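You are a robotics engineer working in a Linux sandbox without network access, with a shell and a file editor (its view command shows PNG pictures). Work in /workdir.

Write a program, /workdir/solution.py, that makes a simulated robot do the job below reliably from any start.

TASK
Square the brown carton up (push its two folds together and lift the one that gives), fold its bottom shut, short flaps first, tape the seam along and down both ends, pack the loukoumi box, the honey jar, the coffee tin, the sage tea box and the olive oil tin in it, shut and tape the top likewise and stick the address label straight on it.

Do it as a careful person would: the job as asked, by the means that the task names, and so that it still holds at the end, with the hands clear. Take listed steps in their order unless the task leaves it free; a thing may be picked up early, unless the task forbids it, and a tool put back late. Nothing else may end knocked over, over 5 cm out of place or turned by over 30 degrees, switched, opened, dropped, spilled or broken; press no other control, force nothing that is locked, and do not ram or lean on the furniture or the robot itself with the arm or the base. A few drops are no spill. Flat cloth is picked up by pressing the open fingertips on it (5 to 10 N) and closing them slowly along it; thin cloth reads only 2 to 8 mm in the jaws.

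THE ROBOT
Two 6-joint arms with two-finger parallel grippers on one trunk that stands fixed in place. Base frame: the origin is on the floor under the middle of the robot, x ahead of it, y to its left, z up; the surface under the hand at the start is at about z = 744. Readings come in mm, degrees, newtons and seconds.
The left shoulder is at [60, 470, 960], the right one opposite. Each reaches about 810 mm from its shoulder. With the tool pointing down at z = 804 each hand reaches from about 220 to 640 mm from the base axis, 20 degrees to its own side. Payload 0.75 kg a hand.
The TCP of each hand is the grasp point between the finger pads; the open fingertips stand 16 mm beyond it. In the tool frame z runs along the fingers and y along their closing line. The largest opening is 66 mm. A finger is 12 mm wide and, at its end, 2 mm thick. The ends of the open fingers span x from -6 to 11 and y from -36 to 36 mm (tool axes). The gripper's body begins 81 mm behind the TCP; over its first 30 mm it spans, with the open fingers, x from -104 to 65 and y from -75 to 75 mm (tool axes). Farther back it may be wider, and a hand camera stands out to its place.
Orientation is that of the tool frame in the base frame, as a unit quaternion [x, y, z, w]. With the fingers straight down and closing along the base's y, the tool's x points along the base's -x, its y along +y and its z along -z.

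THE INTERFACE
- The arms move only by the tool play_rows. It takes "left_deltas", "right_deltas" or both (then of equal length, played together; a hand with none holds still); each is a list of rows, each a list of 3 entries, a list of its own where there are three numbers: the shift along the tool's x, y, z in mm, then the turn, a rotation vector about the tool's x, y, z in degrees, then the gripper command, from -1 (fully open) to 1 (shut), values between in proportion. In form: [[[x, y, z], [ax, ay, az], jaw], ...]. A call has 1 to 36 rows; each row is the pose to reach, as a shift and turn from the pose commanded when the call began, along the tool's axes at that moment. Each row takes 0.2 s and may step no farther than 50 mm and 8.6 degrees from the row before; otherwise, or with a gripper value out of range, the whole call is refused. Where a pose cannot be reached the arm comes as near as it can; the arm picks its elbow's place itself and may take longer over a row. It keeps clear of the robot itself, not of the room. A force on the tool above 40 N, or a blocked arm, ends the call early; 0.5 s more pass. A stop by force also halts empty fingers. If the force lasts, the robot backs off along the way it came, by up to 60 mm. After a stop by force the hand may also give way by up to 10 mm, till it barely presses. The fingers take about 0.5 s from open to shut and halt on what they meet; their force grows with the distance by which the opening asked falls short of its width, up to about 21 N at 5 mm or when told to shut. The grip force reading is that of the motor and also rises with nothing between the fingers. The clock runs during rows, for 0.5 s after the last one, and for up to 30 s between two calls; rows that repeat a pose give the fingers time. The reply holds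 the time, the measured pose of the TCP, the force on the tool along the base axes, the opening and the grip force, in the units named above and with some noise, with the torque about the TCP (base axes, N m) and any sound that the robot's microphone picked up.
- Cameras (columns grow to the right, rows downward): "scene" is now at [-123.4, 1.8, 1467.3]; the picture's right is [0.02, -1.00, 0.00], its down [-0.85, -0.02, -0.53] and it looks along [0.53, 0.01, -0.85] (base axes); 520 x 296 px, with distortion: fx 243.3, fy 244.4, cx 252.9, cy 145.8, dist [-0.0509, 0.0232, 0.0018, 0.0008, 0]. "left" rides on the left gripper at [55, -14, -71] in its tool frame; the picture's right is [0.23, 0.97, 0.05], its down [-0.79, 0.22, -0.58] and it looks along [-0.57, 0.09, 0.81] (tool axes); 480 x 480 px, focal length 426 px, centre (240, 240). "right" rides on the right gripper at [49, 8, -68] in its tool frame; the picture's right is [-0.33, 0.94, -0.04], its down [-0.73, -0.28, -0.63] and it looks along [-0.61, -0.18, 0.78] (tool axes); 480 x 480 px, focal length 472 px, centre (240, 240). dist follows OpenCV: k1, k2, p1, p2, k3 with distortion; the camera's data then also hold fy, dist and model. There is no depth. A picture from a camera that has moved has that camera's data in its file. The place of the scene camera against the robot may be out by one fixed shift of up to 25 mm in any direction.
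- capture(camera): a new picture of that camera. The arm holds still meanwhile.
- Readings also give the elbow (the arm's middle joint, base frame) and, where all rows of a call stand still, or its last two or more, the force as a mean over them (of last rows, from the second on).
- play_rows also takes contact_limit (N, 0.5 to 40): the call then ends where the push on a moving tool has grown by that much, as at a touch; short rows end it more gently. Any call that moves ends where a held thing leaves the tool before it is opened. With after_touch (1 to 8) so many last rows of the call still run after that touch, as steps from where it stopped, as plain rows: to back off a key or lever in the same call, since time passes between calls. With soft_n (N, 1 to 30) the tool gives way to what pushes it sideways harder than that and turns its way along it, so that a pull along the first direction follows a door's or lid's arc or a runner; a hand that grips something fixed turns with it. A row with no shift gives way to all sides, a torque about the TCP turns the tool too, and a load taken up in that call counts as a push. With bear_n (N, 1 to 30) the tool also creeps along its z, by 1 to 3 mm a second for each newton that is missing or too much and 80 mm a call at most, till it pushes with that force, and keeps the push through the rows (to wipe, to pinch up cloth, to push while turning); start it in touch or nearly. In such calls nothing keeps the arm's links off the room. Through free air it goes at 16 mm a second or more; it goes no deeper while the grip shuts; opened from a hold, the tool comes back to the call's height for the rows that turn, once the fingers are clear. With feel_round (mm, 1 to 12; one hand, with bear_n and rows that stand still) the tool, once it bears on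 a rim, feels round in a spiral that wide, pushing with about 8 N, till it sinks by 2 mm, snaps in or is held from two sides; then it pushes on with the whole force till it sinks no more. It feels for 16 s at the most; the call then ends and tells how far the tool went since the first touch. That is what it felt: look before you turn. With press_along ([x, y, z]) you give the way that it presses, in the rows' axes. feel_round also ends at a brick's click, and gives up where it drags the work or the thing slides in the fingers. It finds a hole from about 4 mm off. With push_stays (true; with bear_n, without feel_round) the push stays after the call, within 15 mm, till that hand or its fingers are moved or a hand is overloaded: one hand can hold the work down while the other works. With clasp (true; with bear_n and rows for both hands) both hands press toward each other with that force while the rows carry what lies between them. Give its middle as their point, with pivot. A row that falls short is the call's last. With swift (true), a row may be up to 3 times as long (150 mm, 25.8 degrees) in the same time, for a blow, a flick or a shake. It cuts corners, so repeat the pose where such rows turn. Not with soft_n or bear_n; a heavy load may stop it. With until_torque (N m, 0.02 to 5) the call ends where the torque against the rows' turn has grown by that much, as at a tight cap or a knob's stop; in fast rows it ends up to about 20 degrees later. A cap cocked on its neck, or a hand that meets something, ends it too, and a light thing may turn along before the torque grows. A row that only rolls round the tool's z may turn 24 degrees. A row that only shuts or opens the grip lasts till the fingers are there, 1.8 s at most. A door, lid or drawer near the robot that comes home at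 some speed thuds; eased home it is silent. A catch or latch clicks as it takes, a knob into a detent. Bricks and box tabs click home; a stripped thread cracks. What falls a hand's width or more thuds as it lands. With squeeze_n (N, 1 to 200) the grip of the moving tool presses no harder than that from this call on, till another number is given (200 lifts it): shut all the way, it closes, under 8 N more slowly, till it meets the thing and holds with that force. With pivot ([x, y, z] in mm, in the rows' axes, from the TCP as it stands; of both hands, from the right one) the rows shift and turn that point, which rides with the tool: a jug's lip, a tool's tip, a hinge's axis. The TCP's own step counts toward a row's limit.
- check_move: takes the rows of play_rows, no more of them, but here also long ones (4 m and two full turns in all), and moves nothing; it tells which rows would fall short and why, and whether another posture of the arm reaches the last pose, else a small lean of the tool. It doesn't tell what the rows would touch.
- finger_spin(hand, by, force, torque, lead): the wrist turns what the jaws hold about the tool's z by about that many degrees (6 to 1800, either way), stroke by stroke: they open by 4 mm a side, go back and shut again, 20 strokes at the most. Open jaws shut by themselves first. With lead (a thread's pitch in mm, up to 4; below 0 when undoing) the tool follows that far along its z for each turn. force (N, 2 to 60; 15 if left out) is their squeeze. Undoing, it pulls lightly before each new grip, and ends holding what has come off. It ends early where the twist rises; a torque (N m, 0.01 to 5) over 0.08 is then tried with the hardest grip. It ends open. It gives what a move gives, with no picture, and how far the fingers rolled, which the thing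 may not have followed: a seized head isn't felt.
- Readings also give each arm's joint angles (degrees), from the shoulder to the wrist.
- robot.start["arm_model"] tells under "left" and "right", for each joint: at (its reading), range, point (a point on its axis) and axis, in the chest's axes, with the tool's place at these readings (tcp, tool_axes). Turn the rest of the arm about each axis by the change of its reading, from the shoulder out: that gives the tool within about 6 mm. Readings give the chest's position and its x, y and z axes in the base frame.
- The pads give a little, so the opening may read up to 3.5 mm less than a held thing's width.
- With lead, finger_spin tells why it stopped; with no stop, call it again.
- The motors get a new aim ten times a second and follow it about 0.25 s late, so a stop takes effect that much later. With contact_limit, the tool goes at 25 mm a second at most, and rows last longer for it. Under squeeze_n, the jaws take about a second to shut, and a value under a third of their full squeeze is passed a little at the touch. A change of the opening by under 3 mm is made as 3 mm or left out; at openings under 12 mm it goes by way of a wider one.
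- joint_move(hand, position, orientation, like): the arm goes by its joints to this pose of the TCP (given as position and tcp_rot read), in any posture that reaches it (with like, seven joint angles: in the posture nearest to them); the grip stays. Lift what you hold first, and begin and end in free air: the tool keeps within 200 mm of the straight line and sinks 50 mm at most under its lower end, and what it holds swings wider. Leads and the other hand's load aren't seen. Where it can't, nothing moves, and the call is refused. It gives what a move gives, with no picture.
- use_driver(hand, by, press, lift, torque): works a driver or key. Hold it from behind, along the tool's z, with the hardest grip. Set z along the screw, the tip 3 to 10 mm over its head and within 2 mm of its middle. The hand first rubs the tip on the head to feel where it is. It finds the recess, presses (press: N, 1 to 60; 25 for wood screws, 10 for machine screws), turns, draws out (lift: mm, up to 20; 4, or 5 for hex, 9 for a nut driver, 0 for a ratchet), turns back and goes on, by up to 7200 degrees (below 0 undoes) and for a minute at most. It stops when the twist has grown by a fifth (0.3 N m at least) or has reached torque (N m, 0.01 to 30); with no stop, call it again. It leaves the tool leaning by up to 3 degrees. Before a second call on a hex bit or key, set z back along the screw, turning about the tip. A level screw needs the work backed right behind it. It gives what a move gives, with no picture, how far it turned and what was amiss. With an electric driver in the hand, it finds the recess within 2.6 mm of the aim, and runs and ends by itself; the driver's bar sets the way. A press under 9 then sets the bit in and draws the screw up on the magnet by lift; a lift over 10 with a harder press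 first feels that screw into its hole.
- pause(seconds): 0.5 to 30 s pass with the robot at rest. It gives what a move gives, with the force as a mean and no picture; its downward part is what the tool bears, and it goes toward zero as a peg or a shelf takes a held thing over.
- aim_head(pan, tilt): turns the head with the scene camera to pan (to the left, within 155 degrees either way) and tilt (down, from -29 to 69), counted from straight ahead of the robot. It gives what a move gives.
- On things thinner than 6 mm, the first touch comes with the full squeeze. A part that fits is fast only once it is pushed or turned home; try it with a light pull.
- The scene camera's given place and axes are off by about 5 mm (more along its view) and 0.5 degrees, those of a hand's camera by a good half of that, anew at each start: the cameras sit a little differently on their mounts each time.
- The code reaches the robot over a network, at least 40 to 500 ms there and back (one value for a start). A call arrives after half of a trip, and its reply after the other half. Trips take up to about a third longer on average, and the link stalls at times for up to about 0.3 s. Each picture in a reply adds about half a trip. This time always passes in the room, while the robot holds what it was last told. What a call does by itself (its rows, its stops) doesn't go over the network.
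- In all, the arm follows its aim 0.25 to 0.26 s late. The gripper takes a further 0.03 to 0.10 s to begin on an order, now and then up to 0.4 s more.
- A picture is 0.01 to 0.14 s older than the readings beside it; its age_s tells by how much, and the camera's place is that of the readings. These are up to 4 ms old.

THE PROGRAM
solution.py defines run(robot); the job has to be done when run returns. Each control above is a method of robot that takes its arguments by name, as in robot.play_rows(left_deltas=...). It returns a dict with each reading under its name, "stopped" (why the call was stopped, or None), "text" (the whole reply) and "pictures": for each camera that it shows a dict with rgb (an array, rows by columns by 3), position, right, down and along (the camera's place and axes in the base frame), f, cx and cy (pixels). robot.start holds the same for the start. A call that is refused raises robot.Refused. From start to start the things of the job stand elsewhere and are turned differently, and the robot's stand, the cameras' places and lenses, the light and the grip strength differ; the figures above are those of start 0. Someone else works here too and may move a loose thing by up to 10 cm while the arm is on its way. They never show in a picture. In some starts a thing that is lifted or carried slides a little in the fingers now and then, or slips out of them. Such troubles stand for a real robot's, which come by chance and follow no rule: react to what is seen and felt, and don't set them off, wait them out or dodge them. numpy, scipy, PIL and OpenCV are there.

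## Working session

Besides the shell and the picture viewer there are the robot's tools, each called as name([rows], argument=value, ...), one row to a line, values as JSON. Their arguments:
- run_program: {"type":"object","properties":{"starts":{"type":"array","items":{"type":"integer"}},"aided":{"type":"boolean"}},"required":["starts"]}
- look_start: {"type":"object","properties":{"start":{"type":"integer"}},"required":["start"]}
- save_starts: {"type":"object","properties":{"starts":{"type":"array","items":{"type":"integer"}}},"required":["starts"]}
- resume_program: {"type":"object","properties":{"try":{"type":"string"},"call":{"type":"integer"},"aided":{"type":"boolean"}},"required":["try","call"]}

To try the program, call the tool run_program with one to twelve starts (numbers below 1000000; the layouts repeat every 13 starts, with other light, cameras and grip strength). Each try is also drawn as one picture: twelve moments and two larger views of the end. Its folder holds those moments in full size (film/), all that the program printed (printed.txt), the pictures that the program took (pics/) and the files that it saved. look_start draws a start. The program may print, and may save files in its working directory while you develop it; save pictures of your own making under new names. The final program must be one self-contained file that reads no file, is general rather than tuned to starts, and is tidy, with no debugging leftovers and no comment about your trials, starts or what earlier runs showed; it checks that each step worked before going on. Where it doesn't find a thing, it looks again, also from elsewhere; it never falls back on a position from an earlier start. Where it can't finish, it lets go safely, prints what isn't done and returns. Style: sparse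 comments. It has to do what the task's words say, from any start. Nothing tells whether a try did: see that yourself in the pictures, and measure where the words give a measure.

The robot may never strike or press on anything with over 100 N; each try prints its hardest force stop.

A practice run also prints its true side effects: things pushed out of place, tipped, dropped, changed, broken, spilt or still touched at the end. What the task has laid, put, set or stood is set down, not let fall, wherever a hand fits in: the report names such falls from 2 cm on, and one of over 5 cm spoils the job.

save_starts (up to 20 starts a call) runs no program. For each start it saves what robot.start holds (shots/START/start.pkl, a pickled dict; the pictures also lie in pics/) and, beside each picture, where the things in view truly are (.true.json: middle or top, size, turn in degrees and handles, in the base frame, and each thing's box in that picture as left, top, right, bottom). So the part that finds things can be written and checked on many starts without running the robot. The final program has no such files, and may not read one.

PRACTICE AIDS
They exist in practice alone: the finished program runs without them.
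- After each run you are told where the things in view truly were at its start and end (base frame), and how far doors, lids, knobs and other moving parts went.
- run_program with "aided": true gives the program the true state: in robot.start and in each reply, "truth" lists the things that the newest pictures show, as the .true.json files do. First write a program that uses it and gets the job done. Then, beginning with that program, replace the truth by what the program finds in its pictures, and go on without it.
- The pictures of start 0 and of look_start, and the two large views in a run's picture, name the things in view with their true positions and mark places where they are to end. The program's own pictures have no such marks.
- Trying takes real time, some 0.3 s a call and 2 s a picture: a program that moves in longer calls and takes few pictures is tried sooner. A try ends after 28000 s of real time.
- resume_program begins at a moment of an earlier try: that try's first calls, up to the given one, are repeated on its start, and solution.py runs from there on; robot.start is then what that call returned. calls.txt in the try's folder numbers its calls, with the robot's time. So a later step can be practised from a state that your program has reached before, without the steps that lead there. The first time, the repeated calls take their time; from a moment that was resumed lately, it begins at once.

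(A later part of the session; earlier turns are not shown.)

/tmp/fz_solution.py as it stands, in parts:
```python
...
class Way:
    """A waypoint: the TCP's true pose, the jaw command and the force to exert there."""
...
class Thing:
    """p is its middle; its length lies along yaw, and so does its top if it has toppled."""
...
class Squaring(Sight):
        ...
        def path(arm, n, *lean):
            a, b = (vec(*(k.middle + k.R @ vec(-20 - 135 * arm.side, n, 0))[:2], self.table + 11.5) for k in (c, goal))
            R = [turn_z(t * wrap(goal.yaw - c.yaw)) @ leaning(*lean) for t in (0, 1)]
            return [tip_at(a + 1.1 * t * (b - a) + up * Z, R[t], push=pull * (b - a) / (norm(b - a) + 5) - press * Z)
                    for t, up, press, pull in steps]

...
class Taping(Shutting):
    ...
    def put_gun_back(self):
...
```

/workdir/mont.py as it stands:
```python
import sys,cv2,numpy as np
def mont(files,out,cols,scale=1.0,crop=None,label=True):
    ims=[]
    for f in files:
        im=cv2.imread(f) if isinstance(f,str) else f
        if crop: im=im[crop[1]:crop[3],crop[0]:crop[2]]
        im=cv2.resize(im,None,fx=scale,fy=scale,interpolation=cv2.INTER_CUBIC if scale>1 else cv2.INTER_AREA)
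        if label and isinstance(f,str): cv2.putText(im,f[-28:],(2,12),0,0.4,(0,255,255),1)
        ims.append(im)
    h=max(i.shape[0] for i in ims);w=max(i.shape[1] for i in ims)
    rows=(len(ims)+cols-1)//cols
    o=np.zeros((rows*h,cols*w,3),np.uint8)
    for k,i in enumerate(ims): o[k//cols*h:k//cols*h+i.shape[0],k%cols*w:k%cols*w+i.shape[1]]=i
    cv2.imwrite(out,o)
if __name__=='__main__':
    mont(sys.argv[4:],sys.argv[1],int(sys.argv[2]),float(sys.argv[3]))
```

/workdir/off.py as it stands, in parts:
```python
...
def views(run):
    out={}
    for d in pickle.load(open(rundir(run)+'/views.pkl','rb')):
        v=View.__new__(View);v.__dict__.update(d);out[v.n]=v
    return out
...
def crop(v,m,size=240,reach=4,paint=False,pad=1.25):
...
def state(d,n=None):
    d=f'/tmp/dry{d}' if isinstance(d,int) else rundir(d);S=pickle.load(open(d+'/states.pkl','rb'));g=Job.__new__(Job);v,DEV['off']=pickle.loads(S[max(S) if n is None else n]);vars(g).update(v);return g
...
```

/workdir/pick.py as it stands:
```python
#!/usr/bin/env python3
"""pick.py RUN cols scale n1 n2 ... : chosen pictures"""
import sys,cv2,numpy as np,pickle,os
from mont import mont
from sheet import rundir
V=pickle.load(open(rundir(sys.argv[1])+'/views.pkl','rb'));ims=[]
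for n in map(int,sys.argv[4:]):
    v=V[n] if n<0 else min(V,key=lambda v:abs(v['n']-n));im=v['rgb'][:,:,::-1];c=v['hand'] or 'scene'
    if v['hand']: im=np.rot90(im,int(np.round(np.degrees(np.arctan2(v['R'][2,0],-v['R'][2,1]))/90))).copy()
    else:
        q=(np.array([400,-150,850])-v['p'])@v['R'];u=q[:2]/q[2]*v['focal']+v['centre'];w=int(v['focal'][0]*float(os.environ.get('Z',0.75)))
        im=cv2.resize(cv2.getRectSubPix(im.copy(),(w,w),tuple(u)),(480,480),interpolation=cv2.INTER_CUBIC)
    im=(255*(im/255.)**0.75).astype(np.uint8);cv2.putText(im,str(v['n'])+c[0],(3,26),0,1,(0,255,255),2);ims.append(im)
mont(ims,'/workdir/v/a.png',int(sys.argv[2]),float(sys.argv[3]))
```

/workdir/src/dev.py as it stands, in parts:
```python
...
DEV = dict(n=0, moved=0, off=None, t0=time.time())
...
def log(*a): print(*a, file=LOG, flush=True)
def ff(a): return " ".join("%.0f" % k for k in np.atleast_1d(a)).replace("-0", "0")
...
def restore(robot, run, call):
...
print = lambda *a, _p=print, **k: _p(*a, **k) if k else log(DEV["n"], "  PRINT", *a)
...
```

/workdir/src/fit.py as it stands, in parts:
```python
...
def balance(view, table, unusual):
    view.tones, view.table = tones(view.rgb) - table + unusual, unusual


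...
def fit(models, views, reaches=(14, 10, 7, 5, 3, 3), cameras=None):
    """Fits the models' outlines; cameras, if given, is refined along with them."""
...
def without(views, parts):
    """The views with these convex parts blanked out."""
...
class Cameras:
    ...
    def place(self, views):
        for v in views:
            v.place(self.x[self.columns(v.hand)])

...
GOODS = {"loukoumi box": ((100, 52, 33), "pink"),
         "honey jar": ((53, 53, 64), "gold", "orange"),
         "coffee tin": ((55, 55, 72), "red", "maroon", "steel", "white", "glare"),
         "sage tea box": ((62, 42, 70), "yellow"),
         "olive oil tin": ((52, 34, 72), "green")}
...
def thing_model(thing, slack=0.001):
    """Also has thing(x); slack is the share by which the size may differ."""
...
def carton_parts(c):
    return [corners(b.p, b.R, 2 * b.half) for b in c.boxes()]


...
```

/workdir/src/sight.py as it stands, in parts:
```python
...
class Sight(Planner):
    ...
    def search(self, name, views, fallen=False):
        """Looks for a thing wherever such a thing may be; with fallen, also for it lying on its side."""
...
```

```bash
cd /workdir && Z=1.7 python3 pick.py 121:169 3 0.8 265 281 284 286 288 298
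```

```text
(no output)
```

View /workdir/v/a.png

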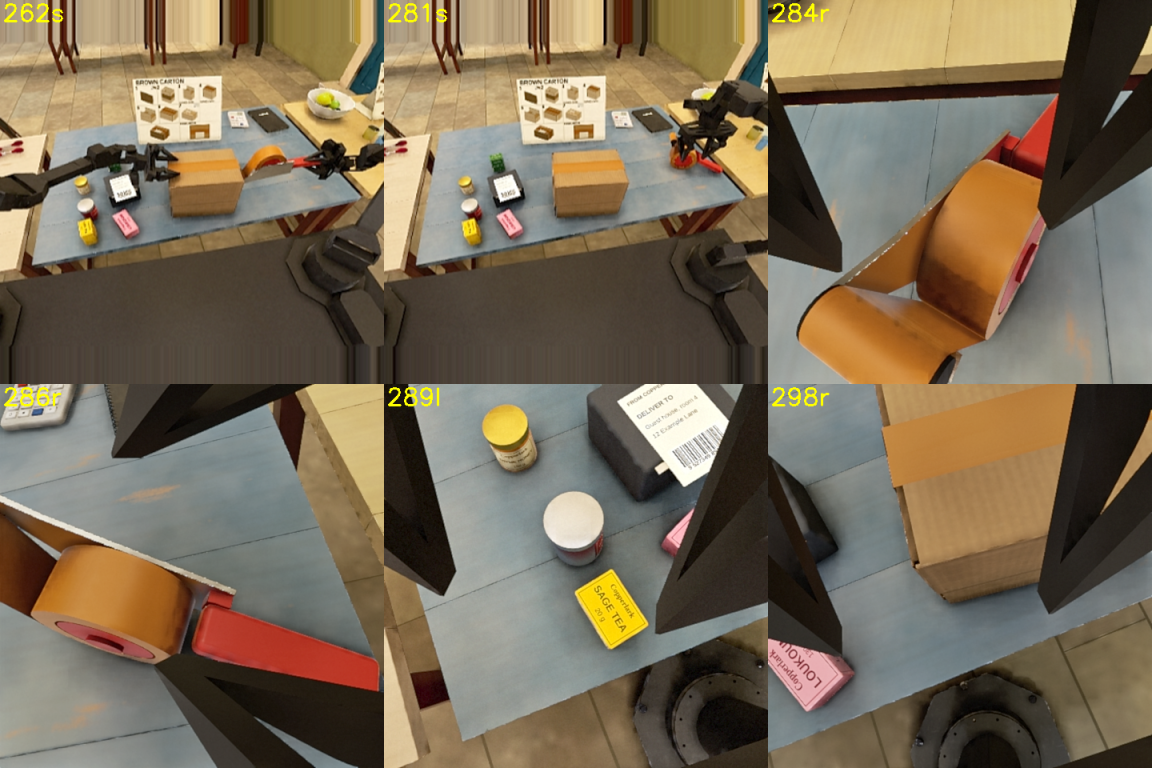

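```bash
cd /workdir && grep -n "slow\|cams" src/dev.py | cut -c1-220; grep -n "^==" runs/121_start169/log.txt | sed -n 12,22p;  ./lr 121:169 228 248 170 | grep -E "G |chose r|conf"; python3 - <<'E'
import pickle
print(sorted(pickle.load(open('/workdir/runs/121_start169/states.pkl','rb')))[:24])
E
```

```text
151:    n = DEV.get("slow")
155:        for a in DEV.get("cams", ""): self.look(self.left if a == "l" else self.right)
269:== 189 at_best_spot  552s
270:== 189 tape_other_end 440 -200 777 580s
271:== 189 slide 440 -200 777 181 580s
287:== 198 slide 440 -200 777 131 629s
300:== 205 slide 440 -200 777 101 652s
313:== 212 slide 440 -200 777 91 668s
328:== 220 slide 440 -200 777 30 689s
341:== 227 lay_strip  704s
400:== 266 let_go  840s
422:== 280 lay_strip  867s
424:== 281 seek red tape gun 868s
 chose r 18 of 75 score -3.8 gap 35.7 tilt 43 toward 40 [-37 34 86 50 60 -103]
 conf 231 2 -3 0 0.65/188 true 2 -5 1
 G 238 32 -36 232 0.79/176 true 29 -37 233
 G 247 32 -36 239 0.76/200 true 31 -35 240
[0, 61, 84, 91, 100, 109, 136, 142, 189, 198, 205, 212, 220, 227, 266, 280, 281, 302, 313, 314, 335, 347, 348, 370]
```

```bash
cd /workdir && sed -n 148,160p src/dev.py | cut -c1-220; cat > e2.py <<'E'
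def main(robot):
    g=restore(robot,'121_start169',266)
    rec=pickle.load(open('/workdir/runs/121_start169/rec.pkl','rb')) if os.path.exists('/workdir/runs/121_start169/rec.pkl') else None
    for a in g.arms:
        a.aim,a.aim_q,a.adrift,a.sent=Way(a.p,a.R,a.aim.jaw),a.true_q,True,a.told
    log('gun',[ff(w.p) for w in g.gun_ways])
    DEV['slow']=4;DEV['cams']='r'
    g.put_gun_back()
    return g
E
./mk e2.py
```

```text
Planner.choose, Planner.travel = dev_choose, dev_travel
_play = Rig.play
def dev_play(self, rows, options):
    n = DEV.get("slow")
    if not n or sys._getframe(1).f_code.co_name == "travel": return _play(self, rows, options)
    for k in range(0, len(next(iter(rows.values()))) - 1, n):
        _play(self, {a: r[k:k + n + 1] for a, r in rows.items()}, options); spy(self)
        for a in DEV.get("cams", ""): self.look(self.left if a == "l" else self.right)
Rig.play = dev_play
import sys, types
for _k in (Arm, Way, Box, Carton, Thing, Cameras):
    _k.__module__ = "off"; setattr(sys.modules.setdefault("off", types.ModuleType("off")), _k.__name__, _k)
def restore(robot, run, call):
```

resume_program(try="runs/121_start169", call=265, aided=true)

```text
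start 169: the program ran to its end; ended at 655 s after 23 calls; force stops 0; side effects: none; picture: runs/122_start169/film.png
truly, at the start (base frame, mm): brown carton middle [462.0, -140.0, 746.0], turned -81.0 degrees; loukoumi box middle [358.0, 102.0, 761.0], turned 27.0 degrees; brown carton inside top [418.0, -147.0, 828.0], turned -81.0 degrees; honey jar middle [561.0, 271.0, 775.0], turned -93.0 degrees; coffee tin middle [426.0, 236.0, 782.0], turned 5.0 degrees; sage tea box middle [335.0, 230.0, 779.0], turned -167.0 degrees; olive oil tin middle [671.0, 144.0, 782.0], turned -80.0 degrees; address label middle [486.0, 102.0, 819.0], turned -76.0 degrees; brown carton left bottom flap middle [370.0, -115.0, 753.0], turned to 0.0 degrees (shut 90.0, open 0.0); brown carton front bottom flap middle [372.0, -155.0, 746.0], turned to 0.0 degrees (shut 90.0, open 0.0); brown carton left wall middle [456.0, -101.0, 753.0], turned to 2.0 degrees (shut 90.0, open 0.0); brown carton back bottom flap middle [398.0, -313.0, 756.0], turned to 0.0 degrees (shut 90.0, open 0.0); label feeder middle [511.0, 108.0, 782.0], turned -76.0 degrees; brown carton left top flap middle [542.0, -87.0, 753.0], turned to 0.0 degrees (shut 90.0, open 0.0); brown carton front top flap middle [552.0, -126.0, 746.0], turned to 0.0 degrees (shut 90.0, open 0.0); brown carton back wall middle [488.0, -298.0, 756.0], turned to 178.0 degrees (shut 90.0, open 0.0)
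truly, at the end (base frame, mm): brown carton middle [520.0, -204.0, 876.0], turned 85.0 degrees; loukoumi box middle [358.0, 102.0, 761.0], turned 27.0 degrees; brown carton inside top [439.0, -197.0, 920.0], turned 85.0 degrees; honey jar middle [561.0, 271.0, 775.0], turned -93.0 degrees; coffee tin middle [426.0, 236.0, 782.0], turned 5.0 degrees; sage tea box middle [335.0, 230.0, 779.0], turned -167.0 degrees; olive oil tin middle [671.0, 144.0, 782.0], turned -80.0 degrees; address label middle [486.0, 102.0, 819.0], turned -76.0 degrees; brown carton right bottom flap middle [445.0, -116.0, 923.0], turned to 90.0 degrees (shut 90.0, open 0.0); brown carton right wall middle [449.0, -76.0, 876.0], turned to 89.7 degrees (shut 90.0, open 0.0); brown carton back bottom flap middle [398.0, -193.0, 926.0], turned to 90.3 degrees (shut 90.0, open 0.0); brown carton front bottom flap middle [480.0, -201.0, 926.0], turned to 90.3 degrees (shut 90.0, open 0.0); red tape gun middle [539.0, -727.0, 794.0], turned 74.0 degrees; brown carton back wall middle [357.0, -190.0, 876.0], turned to 90.3 degrees (shut 90.0, open 0.0); brown carton right top flap middle [449.0, -76.0, 788.0], turned to 0.0 degrees (shut 90.0, open 0.0); brown carton left bottom flap middle [432.0, -278.0, 923.0], turned to 90.0 degrees (shut 90.0, open 0.0)
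truly, parts that move: brown carton left bottom flap turns from 90 (shut) to 0 (open) degrees: 0 at the start, 0 to 116.5 on the way, 90 at the end; brown carton front bottom flap turns from 90 (shut) to 0 (open) degrees: 0 at the start, -2.7 to 90.3 on the way, 90.3 at the end; brown carton left wall turns from 90 (shut) to 0 (open) degrees: 2 at the start, 2 to 105.8 on the way, 89.7 at the end; brown carton back bottom flap turns from 90 (shut) to 0 (open) degrees: 0 at the start, -2.7 to 90.3 on the way, 90.3 at the end; brown carton left top flap turns from 90 (shut) to 0 (open) degrees: 0 at the start, 0 to 0 on the way, -0 at the end; brown carton front top flap turns from 90 (shut) to 0 (open) degrees: 0 at the start, 0 to 7.1 on the way, 0.6 at the end; brown carton back wall turns from 90 (shut) to 0 (open) degrees: 178 at the start, 74.2 to 178 on the way, 90.3 at the end; brown carton back top flap turns from 90 (shut) to 0 (open) degrees: 0 at the start, -1.6 to 3.1 on the way, 0.7 at the end
```

```bash
cd /workdir && cut -c1-170 runs/122_start169/log.txt | grep -v -e pic -e spy; python3 - <<'E'
import pickle
V=pickle.load(open('/workdir/runs/122_start169/views.pkl','rb'));print([(v['n'],v['hand']) for v in V])
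E
Z=1.9 python3 pick.py 122:169 3 0.85 -6 -4 -2 -5 -3 -1
```

```text
gun ['562 -658 866', '562 -658 821', '562 -658 781', '562 -658 861', '562 -658 937', '542 -654 987', '513 -648 1027', '547 -655 1027', '565 -655 941', '545 -672 876']
267 r p [ 416. -463. 1141.] e [0.1 0.2 0. ] [-0.  -0.1  0.3] q [-7. -5. 83. 16. 95. -1.] F [1. 0. 0.] w 22.9
268 r p [ 439. -506. 1115.] e [0.4 0.6 0.7] [-0.2 -0.2  0. ] q [-12.   2.  79.  13.  95. -17.] F [-10.   1. -11.] w 22.9
271 r p [ 461. -550. 1088.] e [-0.7 -0.   0.7] [-0.1 -0.   0.1] q [-16.   9.  74.  10.  96. -32.] F [-11.   3. -10.] w 22.9
274 r p [ 484. -594. 1062.] e [-0.3  0.1  1.4] [-0.2 -0.2  0.3] q [-18.  16.  68.   6.  95. -47.] F [-12.   4. -10.] w 22.6
277 r p [ 508. -636. 1036.] e [0.6 1.1 2.1] [-0.1 -0.1 -0.1] q [-21.  24.  61.   2.  95. -60.] F [-14.   5.  -9.] w 22.3
280 r p [ 521. -648. 1026.] e [ 0.2  1.4 -1.6] [0.1 0.5 0.2] q [-25.  24.  64.  11.  88. -68.] F [18. -8. -0.] w 22.0
283 r p [ 531. -651. 1026.] e [-0.3  0.4 -1.5] [0.  0.4 0.3] q [-31.  22.  70.  26.  80. -76.] F [ 16. -10.  -2.] w 21.7
286 r p [ 541. -654. 1028.] e [-0.2  0.4  1. ] [-0.  -0.1  0.3] q [-36.  22.  76.  43.  74. -87.] F [ 3. -1.  0.] w 21.7
289   !! stopped in row 4 (right hand): the held thing left the tool; the commanded pose is now the measured one 
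289 r p [ 554. -655. 1010.] e [ 1.6 -0.1  7.2] [ 0.1 -0.5 -0.2] q [-37.  24.  80.  53.  71. -95.] F [-3.  4. -1.] w 0.0
FAIL put_gun_back > move > play > check <run_path>.Trouble: a move ended early (stopped in row 4 (right hand): the held thing left the tool)
[(269, None), (270, 'right'), (272, None), (273, 'right'), (275, None), (276, 'right'), (278, None), (279, 'right'), (281, None), (282, 'right'), (284, None), (285, 'right'), (287, None), (288, 'right')]
```

View /workdir/v/a.png

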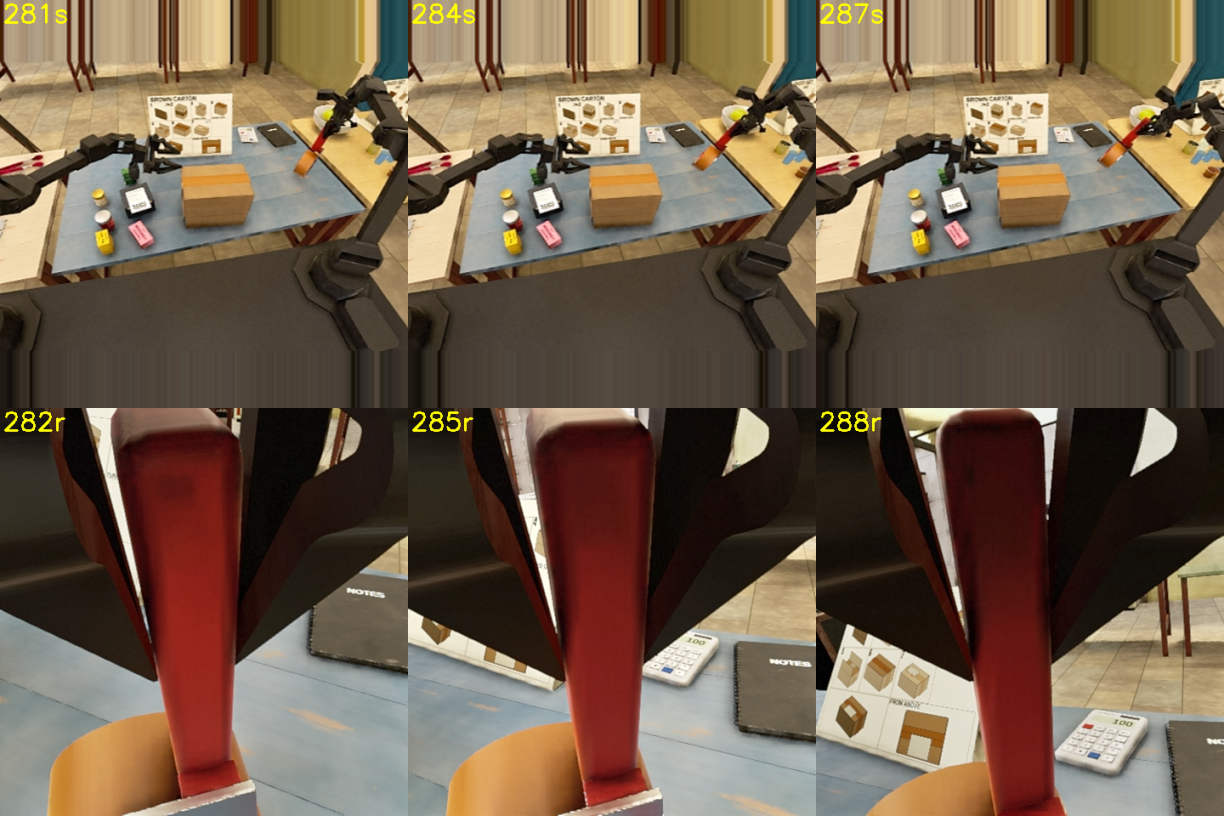

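```bash
cd /workdir && cat off.py | cut -c1-200; sed -n 1,50p src/sight.py; sed -n 1,135p src/fit.py
```

```text
import pickle,sys,os,glob
from sheet import rundir
from mont import mont
for f in ('kin','calib','motion','plan','carton','fit','sight','square','turn','pack','shut','tape','label','job'): exec(open(f'/workdir/src/{f}.py').read())
np.set_printoptions(precision=1,suppress=True,linewidth=190)
def views(run):
    out={}
    for d in pickle.load(open(rundir(run)+'/views.pkl','rb')):
        v=View.__new__(View);v.__dict__.update(d);out[v.n]=v
    return out
def ortho(v,o,e1,e2,r1,r2,s=3,grid=20):
    A,B=np.meshgrid(np.arange(r1[0],r1[1],1/s),np.arange(r2[1],r2[0],-1/s))
    u=v.project(o+A.reshape(-1,1)*e1+B.reshape(-1,1)*e2).astype(np.float32).reshape(*A.shape,2)
    im=cv2.remap(v.rgb[:,:,::-1],u,None,cv2.INTER_CUBIC);im=(255*(im/255.)**.7).astype(np.uint8);g=im.copy()
    for k in range(-1000,1000,grid):
        x=int((k-r1[0])*s);y=int((r2[1]-k)*s)
        cv2.line(g,(x,0),(x,9999),(0,255,0),1);cv2.line(g,(0,y),(9999,y),(0,255,0),1)
    im=cv2.addWeighted(im,.75,g,.25,0)
    for k in range(-1000,1000,grid):
        cv2.putText(im,str(k),(int((k-r1[0])*s),10),0,.35,(0,255,255));cv2.putText(im,str(k),(0,int((r2[1]-k)*s)),0,.35,(0,255,255))
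    return im
import json
def shot(st):
    S=pickle.load(open(f'/workdir/shots/{st}/start.pkl','rb'));TR={}
    for f in glob.glob(f'/workdir/shots/{st}/pics/*.true.json'):
        d=json.load(open(f))
        for t in (d if isinstance(d,list) else d['things']): TR[t['name']]=t
    return S,TR
def cal(s):
    d=pickle.load(open(f'/workdir/cal/{s}.pkl','rb'));V=[]
    for k in d['V']:
        v=View.__new__(View);v.__dict__.update(k);v.told=(v.p,v.R);v.maps={};V.append(v)
    d['V']=V;return d
def crop(v,m,size=240,reach=4,paint=False,pad=1.25):
    P=m.points(m.x);W,n=outline(v,m.shape(m.x),m.covered)
    if len(n)<8: return None
    u=W@v.project(P);c=(u.min(0)+u.max(0))/2;w=np.ptp(u,axis=0).max()*pad+10;k=size/w
    A=np.array([[k,0,size/2-k*c[0]],[0,k,size/2-k*c[1]]])
    src=(255*(v.rgb[:,:,::-1]/255.)**.75).astype(np.uint8) if not paint else np.dstack([(painted(v,m.paints)*255).astype(np.uint8)]*3)
    src=src.copy();src[~v.free]=src[~v.free]//2+np.uint8([60,0,60])
    im=cv2.warpAffine(src,A,(size,size),flags=cv2.INTER_CUBIC)
    for p in u: cv2.circle(im,tuple((p*k+A[:,2]).round().astype(int)),1,(0,255,0),-1)
    for p in edges(v,m,reach)[2]: cv2.circle(im,tuple((p*k+A[:,2]).round().astype(int)),0,(0,0,255),-1)
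    cv2.putText(im,str(getattr(v,'n',''))+(v.hand or 's')[0],(2,12),0,.45,(0,255,255));return im
class NoRobot:
    class Refused(Exception): pass
    def __init__(s,st): s.start=shot(st)[0]
def stock(s,cls=None):
    d=cal(s);V=d['V'];g=(cls or Sight)(NoRobot(s));g.table=744.;g.cameras=Cameras(d['trims'],d['cov']);return (g,V,d['TR'],*g.take_stock(V))
def job(s):
    g=Job.__new__(Job);vars(g).update(pickle.load(open(f'/workdir/cal/g{s}.pkl','rb')));return g
WHY=[]
def why(g=None):
    """explain failures of choose"""
    old=Planner.choose
    def new(s,arm,options,boxes=(),width=None,*a,**k):
        try: return old(s,arm,options,boxes,width,*a,**k)
        except Trouble as e:
            if not options: raise
            p,R=np.array([[w.p for w in o] for o in options]),np.array([[w.R for w in o] for o in options]);q=postures(arm.name,p-arm.trim[6:9],R);q=q.reshape(-1,*q.shape[2:])
            m=margin(q-arm.trim[:6]).min(-1);ok=(m>2.5)&(np.abs(q[...,4]).min(-1)>8)&(np.abs(np.diff(q,axis=1)).max((1,2),initial=0)<75)
            if not ok.any(): qq=q[m.argmax()];mm=np.minimum(qq-LIMITS[:,0],LIMITS[:,1]-qq);WHY.append((arm.name[0],'lim',round(m.max()),*map(int,np.unravel_index(mm.argmin(),mm.shape))));raise
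            best=None
            for qq in q[ok][:60]:
                worst=[]
                for i,x in enumerate(qq):
                    c,r,l=arm_balls(arm,x,arm.width if width is None else width)
                    bs=boxes[i] if len(boxes) and isinstance(boxes[0],list) else boxes
                    for n,b in [('platform',PLATFORM)]+[(n,b) for n,v in s.room.items() for b in v]+list(enumerate(bs)):
                        d=np.where(l>b.touch,distance(c,[b])-r,999);worst.append((round(d.min()),i,str(n),int(d.argmin())))
                    d=np.where(l>30,c[:,2]-r-s.table,999);worst.append((round(d.min()),i,'table',int(d.argmin())))
                best=max(best or min(worst),min(worst))
            WHY.append((arm.name[0],best[2][:4],best[0],best[1],best[3]));raise
    Planner.choose=new
DEV={}
_d=open('/workdir/src/dev.py').read()
exec(_d[_d.index('def ff('):_d.index('_call, _look')]+_d[_d.index('NAMES ='):_d.index('_fit = fit')])

def tr(f):
    WHY.clear()
    try: f();return 'ok'
    except Trouble as e: return ' / '.join(ff2(max([w for w in WHY if w[0]==h],key=lambda w:w[2])) for h in 'lr' if any(w[0]==h for w in WHY)) or str(e)
def ff2(w): return ' '.join(map(str,w))
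def state(d,n=None):
    d=f'/tmp/dry{d}' if isinstance(d,int) else rundir(d);S=pickle.load(open(d+'/states.pkl','rb'));g=Job.__new__(Job);v,DEV['off']=pickle.loads(S[max(S) if n is None else n]);vars(g).update(v);return 
def seen(run,n=10**6):
    S=[s for s in pickle.load(open(rundir(run)+'/seen.pkl','rb')) if s[1]<n][-1]
    g=Job.__new__(Job);d,DEV['off']=pickle.loads(S[2]);vars(g).update(d);return g
Job.debug=Job.spy=lambda *a:None


# ---------------------------------------------------------------- looking

# Postures from which the hands see the table with their joints spread widely.
SURVEY = {"left": [(-11, -29, 129, 15, 68, -82), (2, 7, 119, 52, 76, -38), (-6, 1, 123, -103, -26, -7),
                   (37, 40, 75, -88, -20, -14), (57, -41, 154, -65, 44, -9), (44, 5, 96, -39, 48, -19),
                   (53, 0, 93, -41, 81, -78), (49, 7, 119, 8, -20, -158), (69, 53, 45, -49, 97, -160),
                   (74, 40, 69, -91, 80, -22), (64, 32, 73, -10, 58, 75), (15, 1, 93, 44, 82, 77)],
          "right": [(-41, 10, 128, 45, 94, -19), (3, -6, 115, -26, 56, -117), (30, 34, 55, 7, 65, -114),
                    (69, 51, 48, -64, 101, -157), (52, -8, 97, -40, 86, -74), (48, 7, 134, -62, 80, 30),
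                    (37, 6, 89, 9, 50, 66), (29, -4, 142, -82, -48, 158), (-15, 1, 130, 78, 48, 135),
                    (8, -10, 102, 46, 82, 78), (-31, -1, 118, 61, 67, 33), (-18, 12, 103, 74, 87, 3)]}


def clear_of_arms(view, arms):
    """The pixels that the robot and what it holds do not cover."""
    mask = np.zeros(view.free.shape, np.uint8)
    for arm in arms:
        centres, radii, _ = arm_balls(arm, arm.true_q, arm.width)
        depth = (centres - view.p) @ view.R[:, 2]
        sizes = (radii + (5 if view.hand == arm.name else 13)) * view.focal[0] / np.maximum(depth, 1)
        for u, size in zip(view.project(centres)[depth > radii + 8], sizes[depth > radii + 8]):
            cv2.circle(mask, tuple(u.round().astype(int).tolist()), int(size) + 1, 1, -1)
    if not view.hand:
        cv2.fillPoly(mask, [view.project([(x, y * side, 830) for x, side in ((155, 1), (-20, -1))
                                          for y in range(-700, 701, 100)]).round().astype(np.int32)], 1)
    return mask == 0


def lid_ahead(thing, views):
    """Of a toppled jar or tin, the lid is the less red end."""
    if not thing.toppled:
        return thing
    ends = thing.p + (grid((0.43, -0.35), (-0.15, 0, 0.15), [0.48]) * thing.size) @ turn_z(thing.yaw).T
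    red = sum(pick(v.free, v.project(ends)).min() * pick(v.tones[..., 0], v.project(ends)) for v in views)
    return thing.at(thing.p, thing.yaw + 180 * (red[:3].sum() > red[3:].sum()))


class Sight(Planner):
    def __init__(self, robot):
        super().__init__(robot)
        self.cameras = self.carton = self.gun = self.label = None
        self.tints, self.things, self.moved, self.clutter = {}, {}, set(), np.zeros((0, 2))
        self.sights, self.guesses = [], []

    def look(self, arm=None):
        view = super().look(arm)
        if self.cameras:
            self.cameras.place([view])


# ---------------------------------------------------------------- fitting shapes to pictures

# Log red/green, log blue/green and log brightness, counted from a usual table's: means, then spreads.
PAINTS = {"table": (0, 0, -.1, .045, .05, .3), "brown": (.38, -.55, 0, .075, .14, .5),
          "orange": (.62, -.95, .1, .09, .26, .5), "red": (1.1, -.15, -.2, .24, .2, .6),
          "pink": (.5, -.03, .3, .12, .075, .5), "gold": (.23, -.55, .4, .06, .2, .3),
          "yellow": (.27, -1.3, .3, .08, .2, .5), "green": (-.3, -.5, -.6, .15, .2, .6),
          "white": (.11, -.11, .55, .045, .06, .2), "glare": (.03, -.1, .68, .05, .09, .1),
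          "maroon": (.65, -.05, -.9, .16, .11, .3), "steel": (.13, -.11, .2, .035, .075, .22)}


def tones(rgb):
    r, g, b = np.moveaxis(np.log(cv2.GaussianBlur(rgb.astype(np.float32), (0, 0), 0.6) + 25), 2, 0)
    return np.dstack([r - g, b - g, np.maximum(np.maximum(r, g), b)])


def table_tint(views, places):
    """The table's tones, and by how much they are unusual beside those of white things."""
    every = [tones(v.rgb) * v.free[..., None] for v in views]
    seen = np.vstack([pick(t, v.project(places)) for t, v in zip(every, views)])
    seen = seen[seen[:, 2] > 4.3]
    cool = seen[:, 1] - seen[:, 0]
    table = np.median(seen[cool > np.percentile(cool, 80) - 0.12], 0)
    seen = np.vstack([t[v.rgb.max(2) < 250] for t, v in zip(every, views)])
    pale = seen[(np.abs(seen[:, :2] - (0.03, -0.06)) < 0.15).all(1)] - table
    white = pale[(pale[:, 2] > 0.1) & (pale[:, 0] - pale[:, 1] > 0.12)]
    unusual = vec(0.15, -0.18, 0) - np.median(white, 0) if len(white) > 500 else np.zeros(3)
    return table, np.float32(unusual * (0.7, 0.6, 0))


def balance(view, table, unusual):
    view.tones, view.table = tones(view.rgb) - table + unusual, unusual


def painted(view, paints):
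    """For each pixel, how likely it has one of these paints."""
    def unlike(paint):
        mean, spread = np.float32(PAINTS[paint]).reshape(2, 3)
        off = view.tones - mean - (paint == "table") * view.table
        lost = cut * np.maximum(np.minimum(-off[..., 0], 0.35 - off[..., 2]), 0)
        return (((off + lost[..., None] * np.float32([1, 0, 1])) / spread) ** 2).sum(2)

    if paints not in view.maps:
        cut = view.rgb[..., 0] > 249    # over-exposed red is truly brighter
        rival = 10 if "table" in paints else np.minimum(unlike("table"), 10)
        view.maps[paints] = 0.5 + 0.5 * np.tanh((rival - np.min([unlike(p) for p in paints], 0)) / 4)
        view.maps[paints][(view.rgb.min(2) > 249) & ("glare" in paints)] = 1
    return view.maps[paints]


def pick(image, pixels):
    """The image's values at an array of pixels; zero outside."""
    flat = np.clip(pixels, -9, 9999).reshape(-1, 1, 2).astype(np.float32)
    parts = [cv2.remap(image.astype(np.float32, copy=False), flat[k:k + 30000], None, cv2.INTER_LINEAR)
             for k in range(0, len(flat), 30000)]
    return np.concatenate(parts).reshape(*pixels.shape[:-1], *image.shape[2:])


def corners(p, R, size, sides=4):
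    """The corners of a box or, with more sides, of a cylinder."""
    a = (np.arange(2 * sides) + 0.5) * 360 / sides
    ring = np.column_stack([cosd(a), sind(a)]) * (2 ** 0.5 if sides == 4 else 1.01)
    return p + (np.column_stack([ring, np.repeat([-1, 1], sides)]) * np.asarray(size) / 2) @ R.T


class Model:
    """shape(x) gives the corners of convex parts; x is expected within spread of its first value."""

    covered = False    # whether the last part is unpainted and in front of the others

    def __init__(self, shape, x, spread, *paints):
        self.shape, self.paints, self.spread = shape, paints, vec(*spread)
        self.x, self.mean = vec(*x), vec(*x)
        self.hits = self.tries = 0

    @property
    def match(self):
        return self.hits / (self.tries + 3)

    def points(self, x):
        return np.vstack(self.shape(x))


def outline(view, parts, covered=False):
    """Places on the outline, as weights of the corners, and their outward normals."""
    mask, first, spans, pixels = np.zeros(view.free.shape, np.uint8), 0, [], view.project(np.vstack(parts))
    for part in parts:
        u = pixels[first:first + len(part)]
        if ((part - view.p) @ view.R[:, 2]).min() > 25:
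            cover = covered and part is parts[-1]
            hull = cv2.convexHull(u.astype(np.float32), clockwise=cover, returnPoints=False)[:, 0]
            cv2.fillConvexPoly(mask, u[hull].round().astype(np.int32), 1 - cover)
            ends = np.r_[0, np.cumsum(np.linalg.norm(u[np.roll(hull, -1)] - u[hull], axis=1))]
            at = np.interp(np.arange(1, ends[-1], 6 if view.hand else 1.5), ends, np.arange(len(ends)))
            k = at.astype(int)
            spans += zip(first + hull[k], first + np.roll(hull, -1)[k], at - k)
        first += len(part)
    if not spans:
        return np.zeros((0, first)), np.zeros((0, 2))
    i, j, t = map(np.array, zip(*spans))
    way = pixels[j] - pixels[i]
    at, normal = pixels[i] + t[:, None] * way, way[:, ::-1] * [1, -1] / np.linalg.norm(way, axis=1, keepdims=True)
    outside, inside = pick(mask, at + 2 * normal), pick(mask, at - 2 * normal)
    ok = (outside < 0.2) & (inside >= 0.8 * covered) & (pick(view.free, at) > 0.99)
    every = np.eye(first)
    return every[i[ok]] * (1 - t[ok, None]) + every[j[ok]] * t[ok, None], normal[ok]


def edges(view, model, reach):
    """Where the paint ends, within reach (mm) of the outline: corner weights, normals, pixels, places tried."""
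    parts = model.shape(model.x)
    weights, normal = outline(view, parts, model.covered)
    if not len(normal):
        return weights, normal, normal, 0
    points = np.vstack(parts)
    at = weights @ view.project(points)
    n = int(np.clip(reach * view.focal[0] / norm(points.mean(0) - view.p), 2, 60)) + 4
    steps, rows = np.arange(-n, n + 1.0), np.arange(len(at))
    line = at[:, None] + steps[:, None] * normal[:, None]
    paint, free = pick(painted(view, model.paints), line), pick(view.free, line)
    drop = cv2.filter2D(paint, -1, np.float32([[1, 1, 1, 0, -1, -1, -1]]) / 3) * cv2.erode(free, np.ones((1, 7)))
    run = np.cumsum((paint - 0.35) * free, 1)
    beyond = (np.maximum.accumulate(run[:, ::-1], 1)[:, ::-1] - run) / n
    best = 4 + (drop * (1 - 0.4 * (steps / n) ** 2) - 2 * beyond)[:, 4:-4].argmax(1)
    near = pick(view.rgb, line[rows[:, None], best[:, None] + np.arange(-4, 5)])
    slope = np.maximum(np.einsum("nkc,nc->nk", near[:, :-2] - near[:, 2:], near[:, 1] - near[:, -2]), 0)
    peak = 1 + slope[:, 1:-1].argmax(1)
    a, b, c = (slope[rows, peak + k] for k in (-1, 0, 1))
    offset = steps[best] + peak - 3 + np.clip((c - a) / np.maximum(4 * b - 2 * a - 2 * c, 1), -1, 1)
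    ok = (drop - beyond)[rows, best] > 0.42
    return weights[ok], normal[ok], (at + offset[:, None] * normal)[ok], len(at)
```

```bash
cd /workdir && sed -n 135,222p src/fit.py; sed -n 50,80p src/sight.py; cat > t165.py <<'E'
from off import *
g=state('121:165',61);V=[v for n,v in views('121:165').items() if n<61]
for v in V: v.maps={};balance(v,*g.tints[v.hand])
g.cameras.place(V)
print(len(V),{k:ff(t.p) for k,t in g.things.items()}, {h:(np.round(t[0],2),np.round(t[1],2)) for h,t in g.tints.items()})
rest=without(V,carton_parts(g.carton))
m=g.search('honey jar',rest);print(m.x,m.match,m.tries)
m=thing_model(Thing('honey jar',(313,306,767),0,GOODS['honey jar'][0]),0.06);fit([m],rest,(8,5,4,3));print(m.x,m.match,m.tries)
ims=[]
for v in rest:
    a=crop(v,m,160)
    if a is not None and len(ims)<24: ims+=[a,crop(v,m,160,paint=True)]
mont(ims,'v/a.png',8,1)
E
python3 t165.py
```

```text
def fit(models, views, reaches=(14, 10, 7, 5, 3, 3), cameras=None):
    """Fits the models' outlines; cameras, if given, is refined along with them."""
    sizes = np.cumsum([0] + [len(m.x) for m in models])
    own = sizes[-1]
    for reach in reaches:
        H = np.diag(np.r_[np.concatenate([m.spread ** -2 for m in models]), np.zeros(len(cameras.x) if cameras else 0)])
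        g = np.r_[np.concatenate([(m.x - m.mean) / m.spread ** 2 for m in models]), np.zeros(len(H) - own)]
        if cameras:
            H[own:, own:], g[own:] = cameras.sure, cameras.sure @ (cameras.x - cameras.mean)
        nudged = [cameras.nudged(v) if cameras else ([], []) for v in views]
        for m, first in zip(models, sizes):
            points = m.points(m.x)
            moved = np.array([m.points(m.x + 0.01 * e) for e in np.eye(len(m.x))])
            m.hits = m.tries = 0
            for v, (columns, others) in zip(views, nudged):
                weights, normal, seen, tries = edges(v, m, reach)
                u = v.project(points)
                r = ((weights @ u - seen) * normal).sum(1)
                rates = np.array([*v.project(moved.reshape(-1, 3)).reshape(len(m.x), -1, 2),
                                  *[o.project(points) for o in others]]) - u
                J = 100 * ((weights @ rates) * normal).sum(2)
                zoom = v.focal[0] / np.linalg.norm(weights @ points - v.p, axis=1)
                trust = (0.5 if v.hand else 2) / (1 if cameras else 1 + zoom ** 3)
                w = trust / (1 + (r / (0.5 + 0.25 * reach * zoom)) ** 2)
                k = np.r_[first:first + len(m.x), own + np.array(columns, int)]
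                H[np.ix_(k, k)] += (J * w) @ J.T
                g[k] += (J * w) @ r
                m.hits, m.tries = m.hits + (np.abs(r) < 0.7 + 1.5 * zoom).sum(), m.tries + tries
        step = -np.linalg.solve(H, g)
        for m, first in zip(models, sizes):
            m.x = m.x + step[first:first + len(m.x)]
        if cameras:
            cameras.x = cameras.x + step[own:]
            cameras.place(views)


def likely_places(model, views, xs, ys, turns):
    """Values of x, which begins with place and yaw, at which the model has more of its paint than around."""
    shifts, shares = grid(xs, ys), []
    for turn in turns:
        parts = model.shape(model.x + turn * (np.arange(len(model.x)) == 2))
        inner = np.vstack([p.mean(0) + k * (p[::1 + len(p) // 9] - p.mean(0)) for p in parts
                           for k in ((0.7,) if np.ptp(p, axis=0).max() < 350 else (0.3, 0.6, 0.8, 0.93))])
        places = (np.column_stack([shifts, np.zeros(len(shifts))])[:, None] + inner).reshape(-1, 3)
        yes, count = 0, 0.5 * len(inner)
        for v in views:
            u = v.project(places).reshape(len(shifts), -1, 2)
            yes = yes + pick(v.free * painted(v, model.paints), u).sum(1) * (1 if v.hand else 2)
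            count = count + pick(0.3 + 0.7 * v.free, u).sum(1) * (1 if v.hand else 2)
        shares.append(yes / count)
    share = np.max(shares, 0).reshape(len(xs), -1).astype(np.float32)
    span = int(1.5 * np.ptp(inner[:, :2], axis=0).max() / (xs[1] - xs[0])) | 1
    merit = (share - 0.7 * cv2.morphologyEx(share, cv2.MORPH_OPEN, np.ones((span, span)))).ravel()
    while merit.max() > 0.05:
        k = merit.argmax()
        merit[np.linalg.norm(shifts - shifts[k], axis=1) < 35] = 0
        yield model.x + np.r_[shifts[k], turns[np.argmax(shares, 0)[k]], np.zeros(len(model.x) - 3)]


def find(model, views, xs, ys, turns=(0,), spins=(0,), reaches=(26, 20, 14, 10, 7, 5, 3)):
    """Fits the model at the likeliest places, in each of the spins, till its outline is there."""
    best = copy(model)
    for _, x in zip(range(8), likely_places(model, views, xs, ys, turns)):
        for spin in spins:
            m = copy(model)
            m.x = m.mean = x + spin * (np.arange(len(x)) == 2)
            fit([m], views, reaches)
            best = max(best, m, key=lambda k: k.match - 0.002 * norm((k.x - k.mean) / k.spread) ** 2)
        if best.match > 0.55:
            break
    return best


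def without(views, parts):
    """The views with these convex parts blanked out."""
    views = [copy(v) for v in views]
    for v in views:
        mask = np.zeros(v.free.shape, np.uint8)
        for part in parts:
            if ((part - v.p) @ v.R[:, 2]).min() > 10:
                cv2.fillConvexPoly(mask, cv2.convexHull(v.project(part).round().astype(np.int32)), 1)
        v.free = v.free & (cv2.dilate(mask, np.ones((3, 3))) == 0)
    return views


class Cameras:
    """Both arms' trims, then the scene camera's shift and turn."""
            self.cameras.place([view])
            balance(view, *self.tints[view.hand])
        view.free = clear_of_arms(view, self.arms)
        return view

    def tour(self):
        self.table = 744.0
        self.room = {"low": [Box((500, 0, 770), np.eye(3), (900, 2400, 160))],
                     "far": [Box((850, 0, 880), np.eye(3), (420, 2400, 270))]}
        for arm in self.arms:
            self.park(arm, jaw=OPEN)
        self.call("aim_head", pan=-9, tilt=50)
        views = []
        for arm in self.arms:
            for q in SURVEY[arm.name]:
                self.travel(arm, vec(*q))
                views.append(self.look(arm))
            self.park(arm)
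        return views + [self.look()]

    def survey(self):
        views = self.tour()
        found = adjust(views[:-1], feature_tracks(views[:-1]))
        expect(found, "the hand cameras show too little to calibrate the arms")
        self.cameras = Cameras(*found)
        self.cameras.place(views)
        self.take_stock(views)
        for arm in self.arms:
            arm.trim = self.cameras.x[self.cameras.columns(arm.name)]
            self.jump(arm, arm.aim.p, arm.aim.R, arm.solve(arm.aim.p, arm.aim.R, arm.aim_q))

25 {'red tape gun': '434 -572 766', 'address label': '575 98 808', 'loukoumi box': '319 124 751', 'coffee tin': '538 245 766', 'sage tea box': '416 278 769', 'olive oil tin': '405 89 765'} {'left': (array([-0.1, -0. ,  4.8], dtype=float32), array([ 0., -0., -0.], dtype=float32)), 'right': (array([-0. , -0.1,  4.8], dtype=float32), array([-0., -0., -0.], dtype=float32)), None: (array([-0. , -0. ,  4.8], dtype=float32), array([-0., -0., -0.], dtype=float32))}
[313.8 305.1   0.   53.4  53.   65.3] 0.5792349726775956 180
[313.6 305.5   0.   53.2  53.   64.4] 0.5439560439560439 179
```

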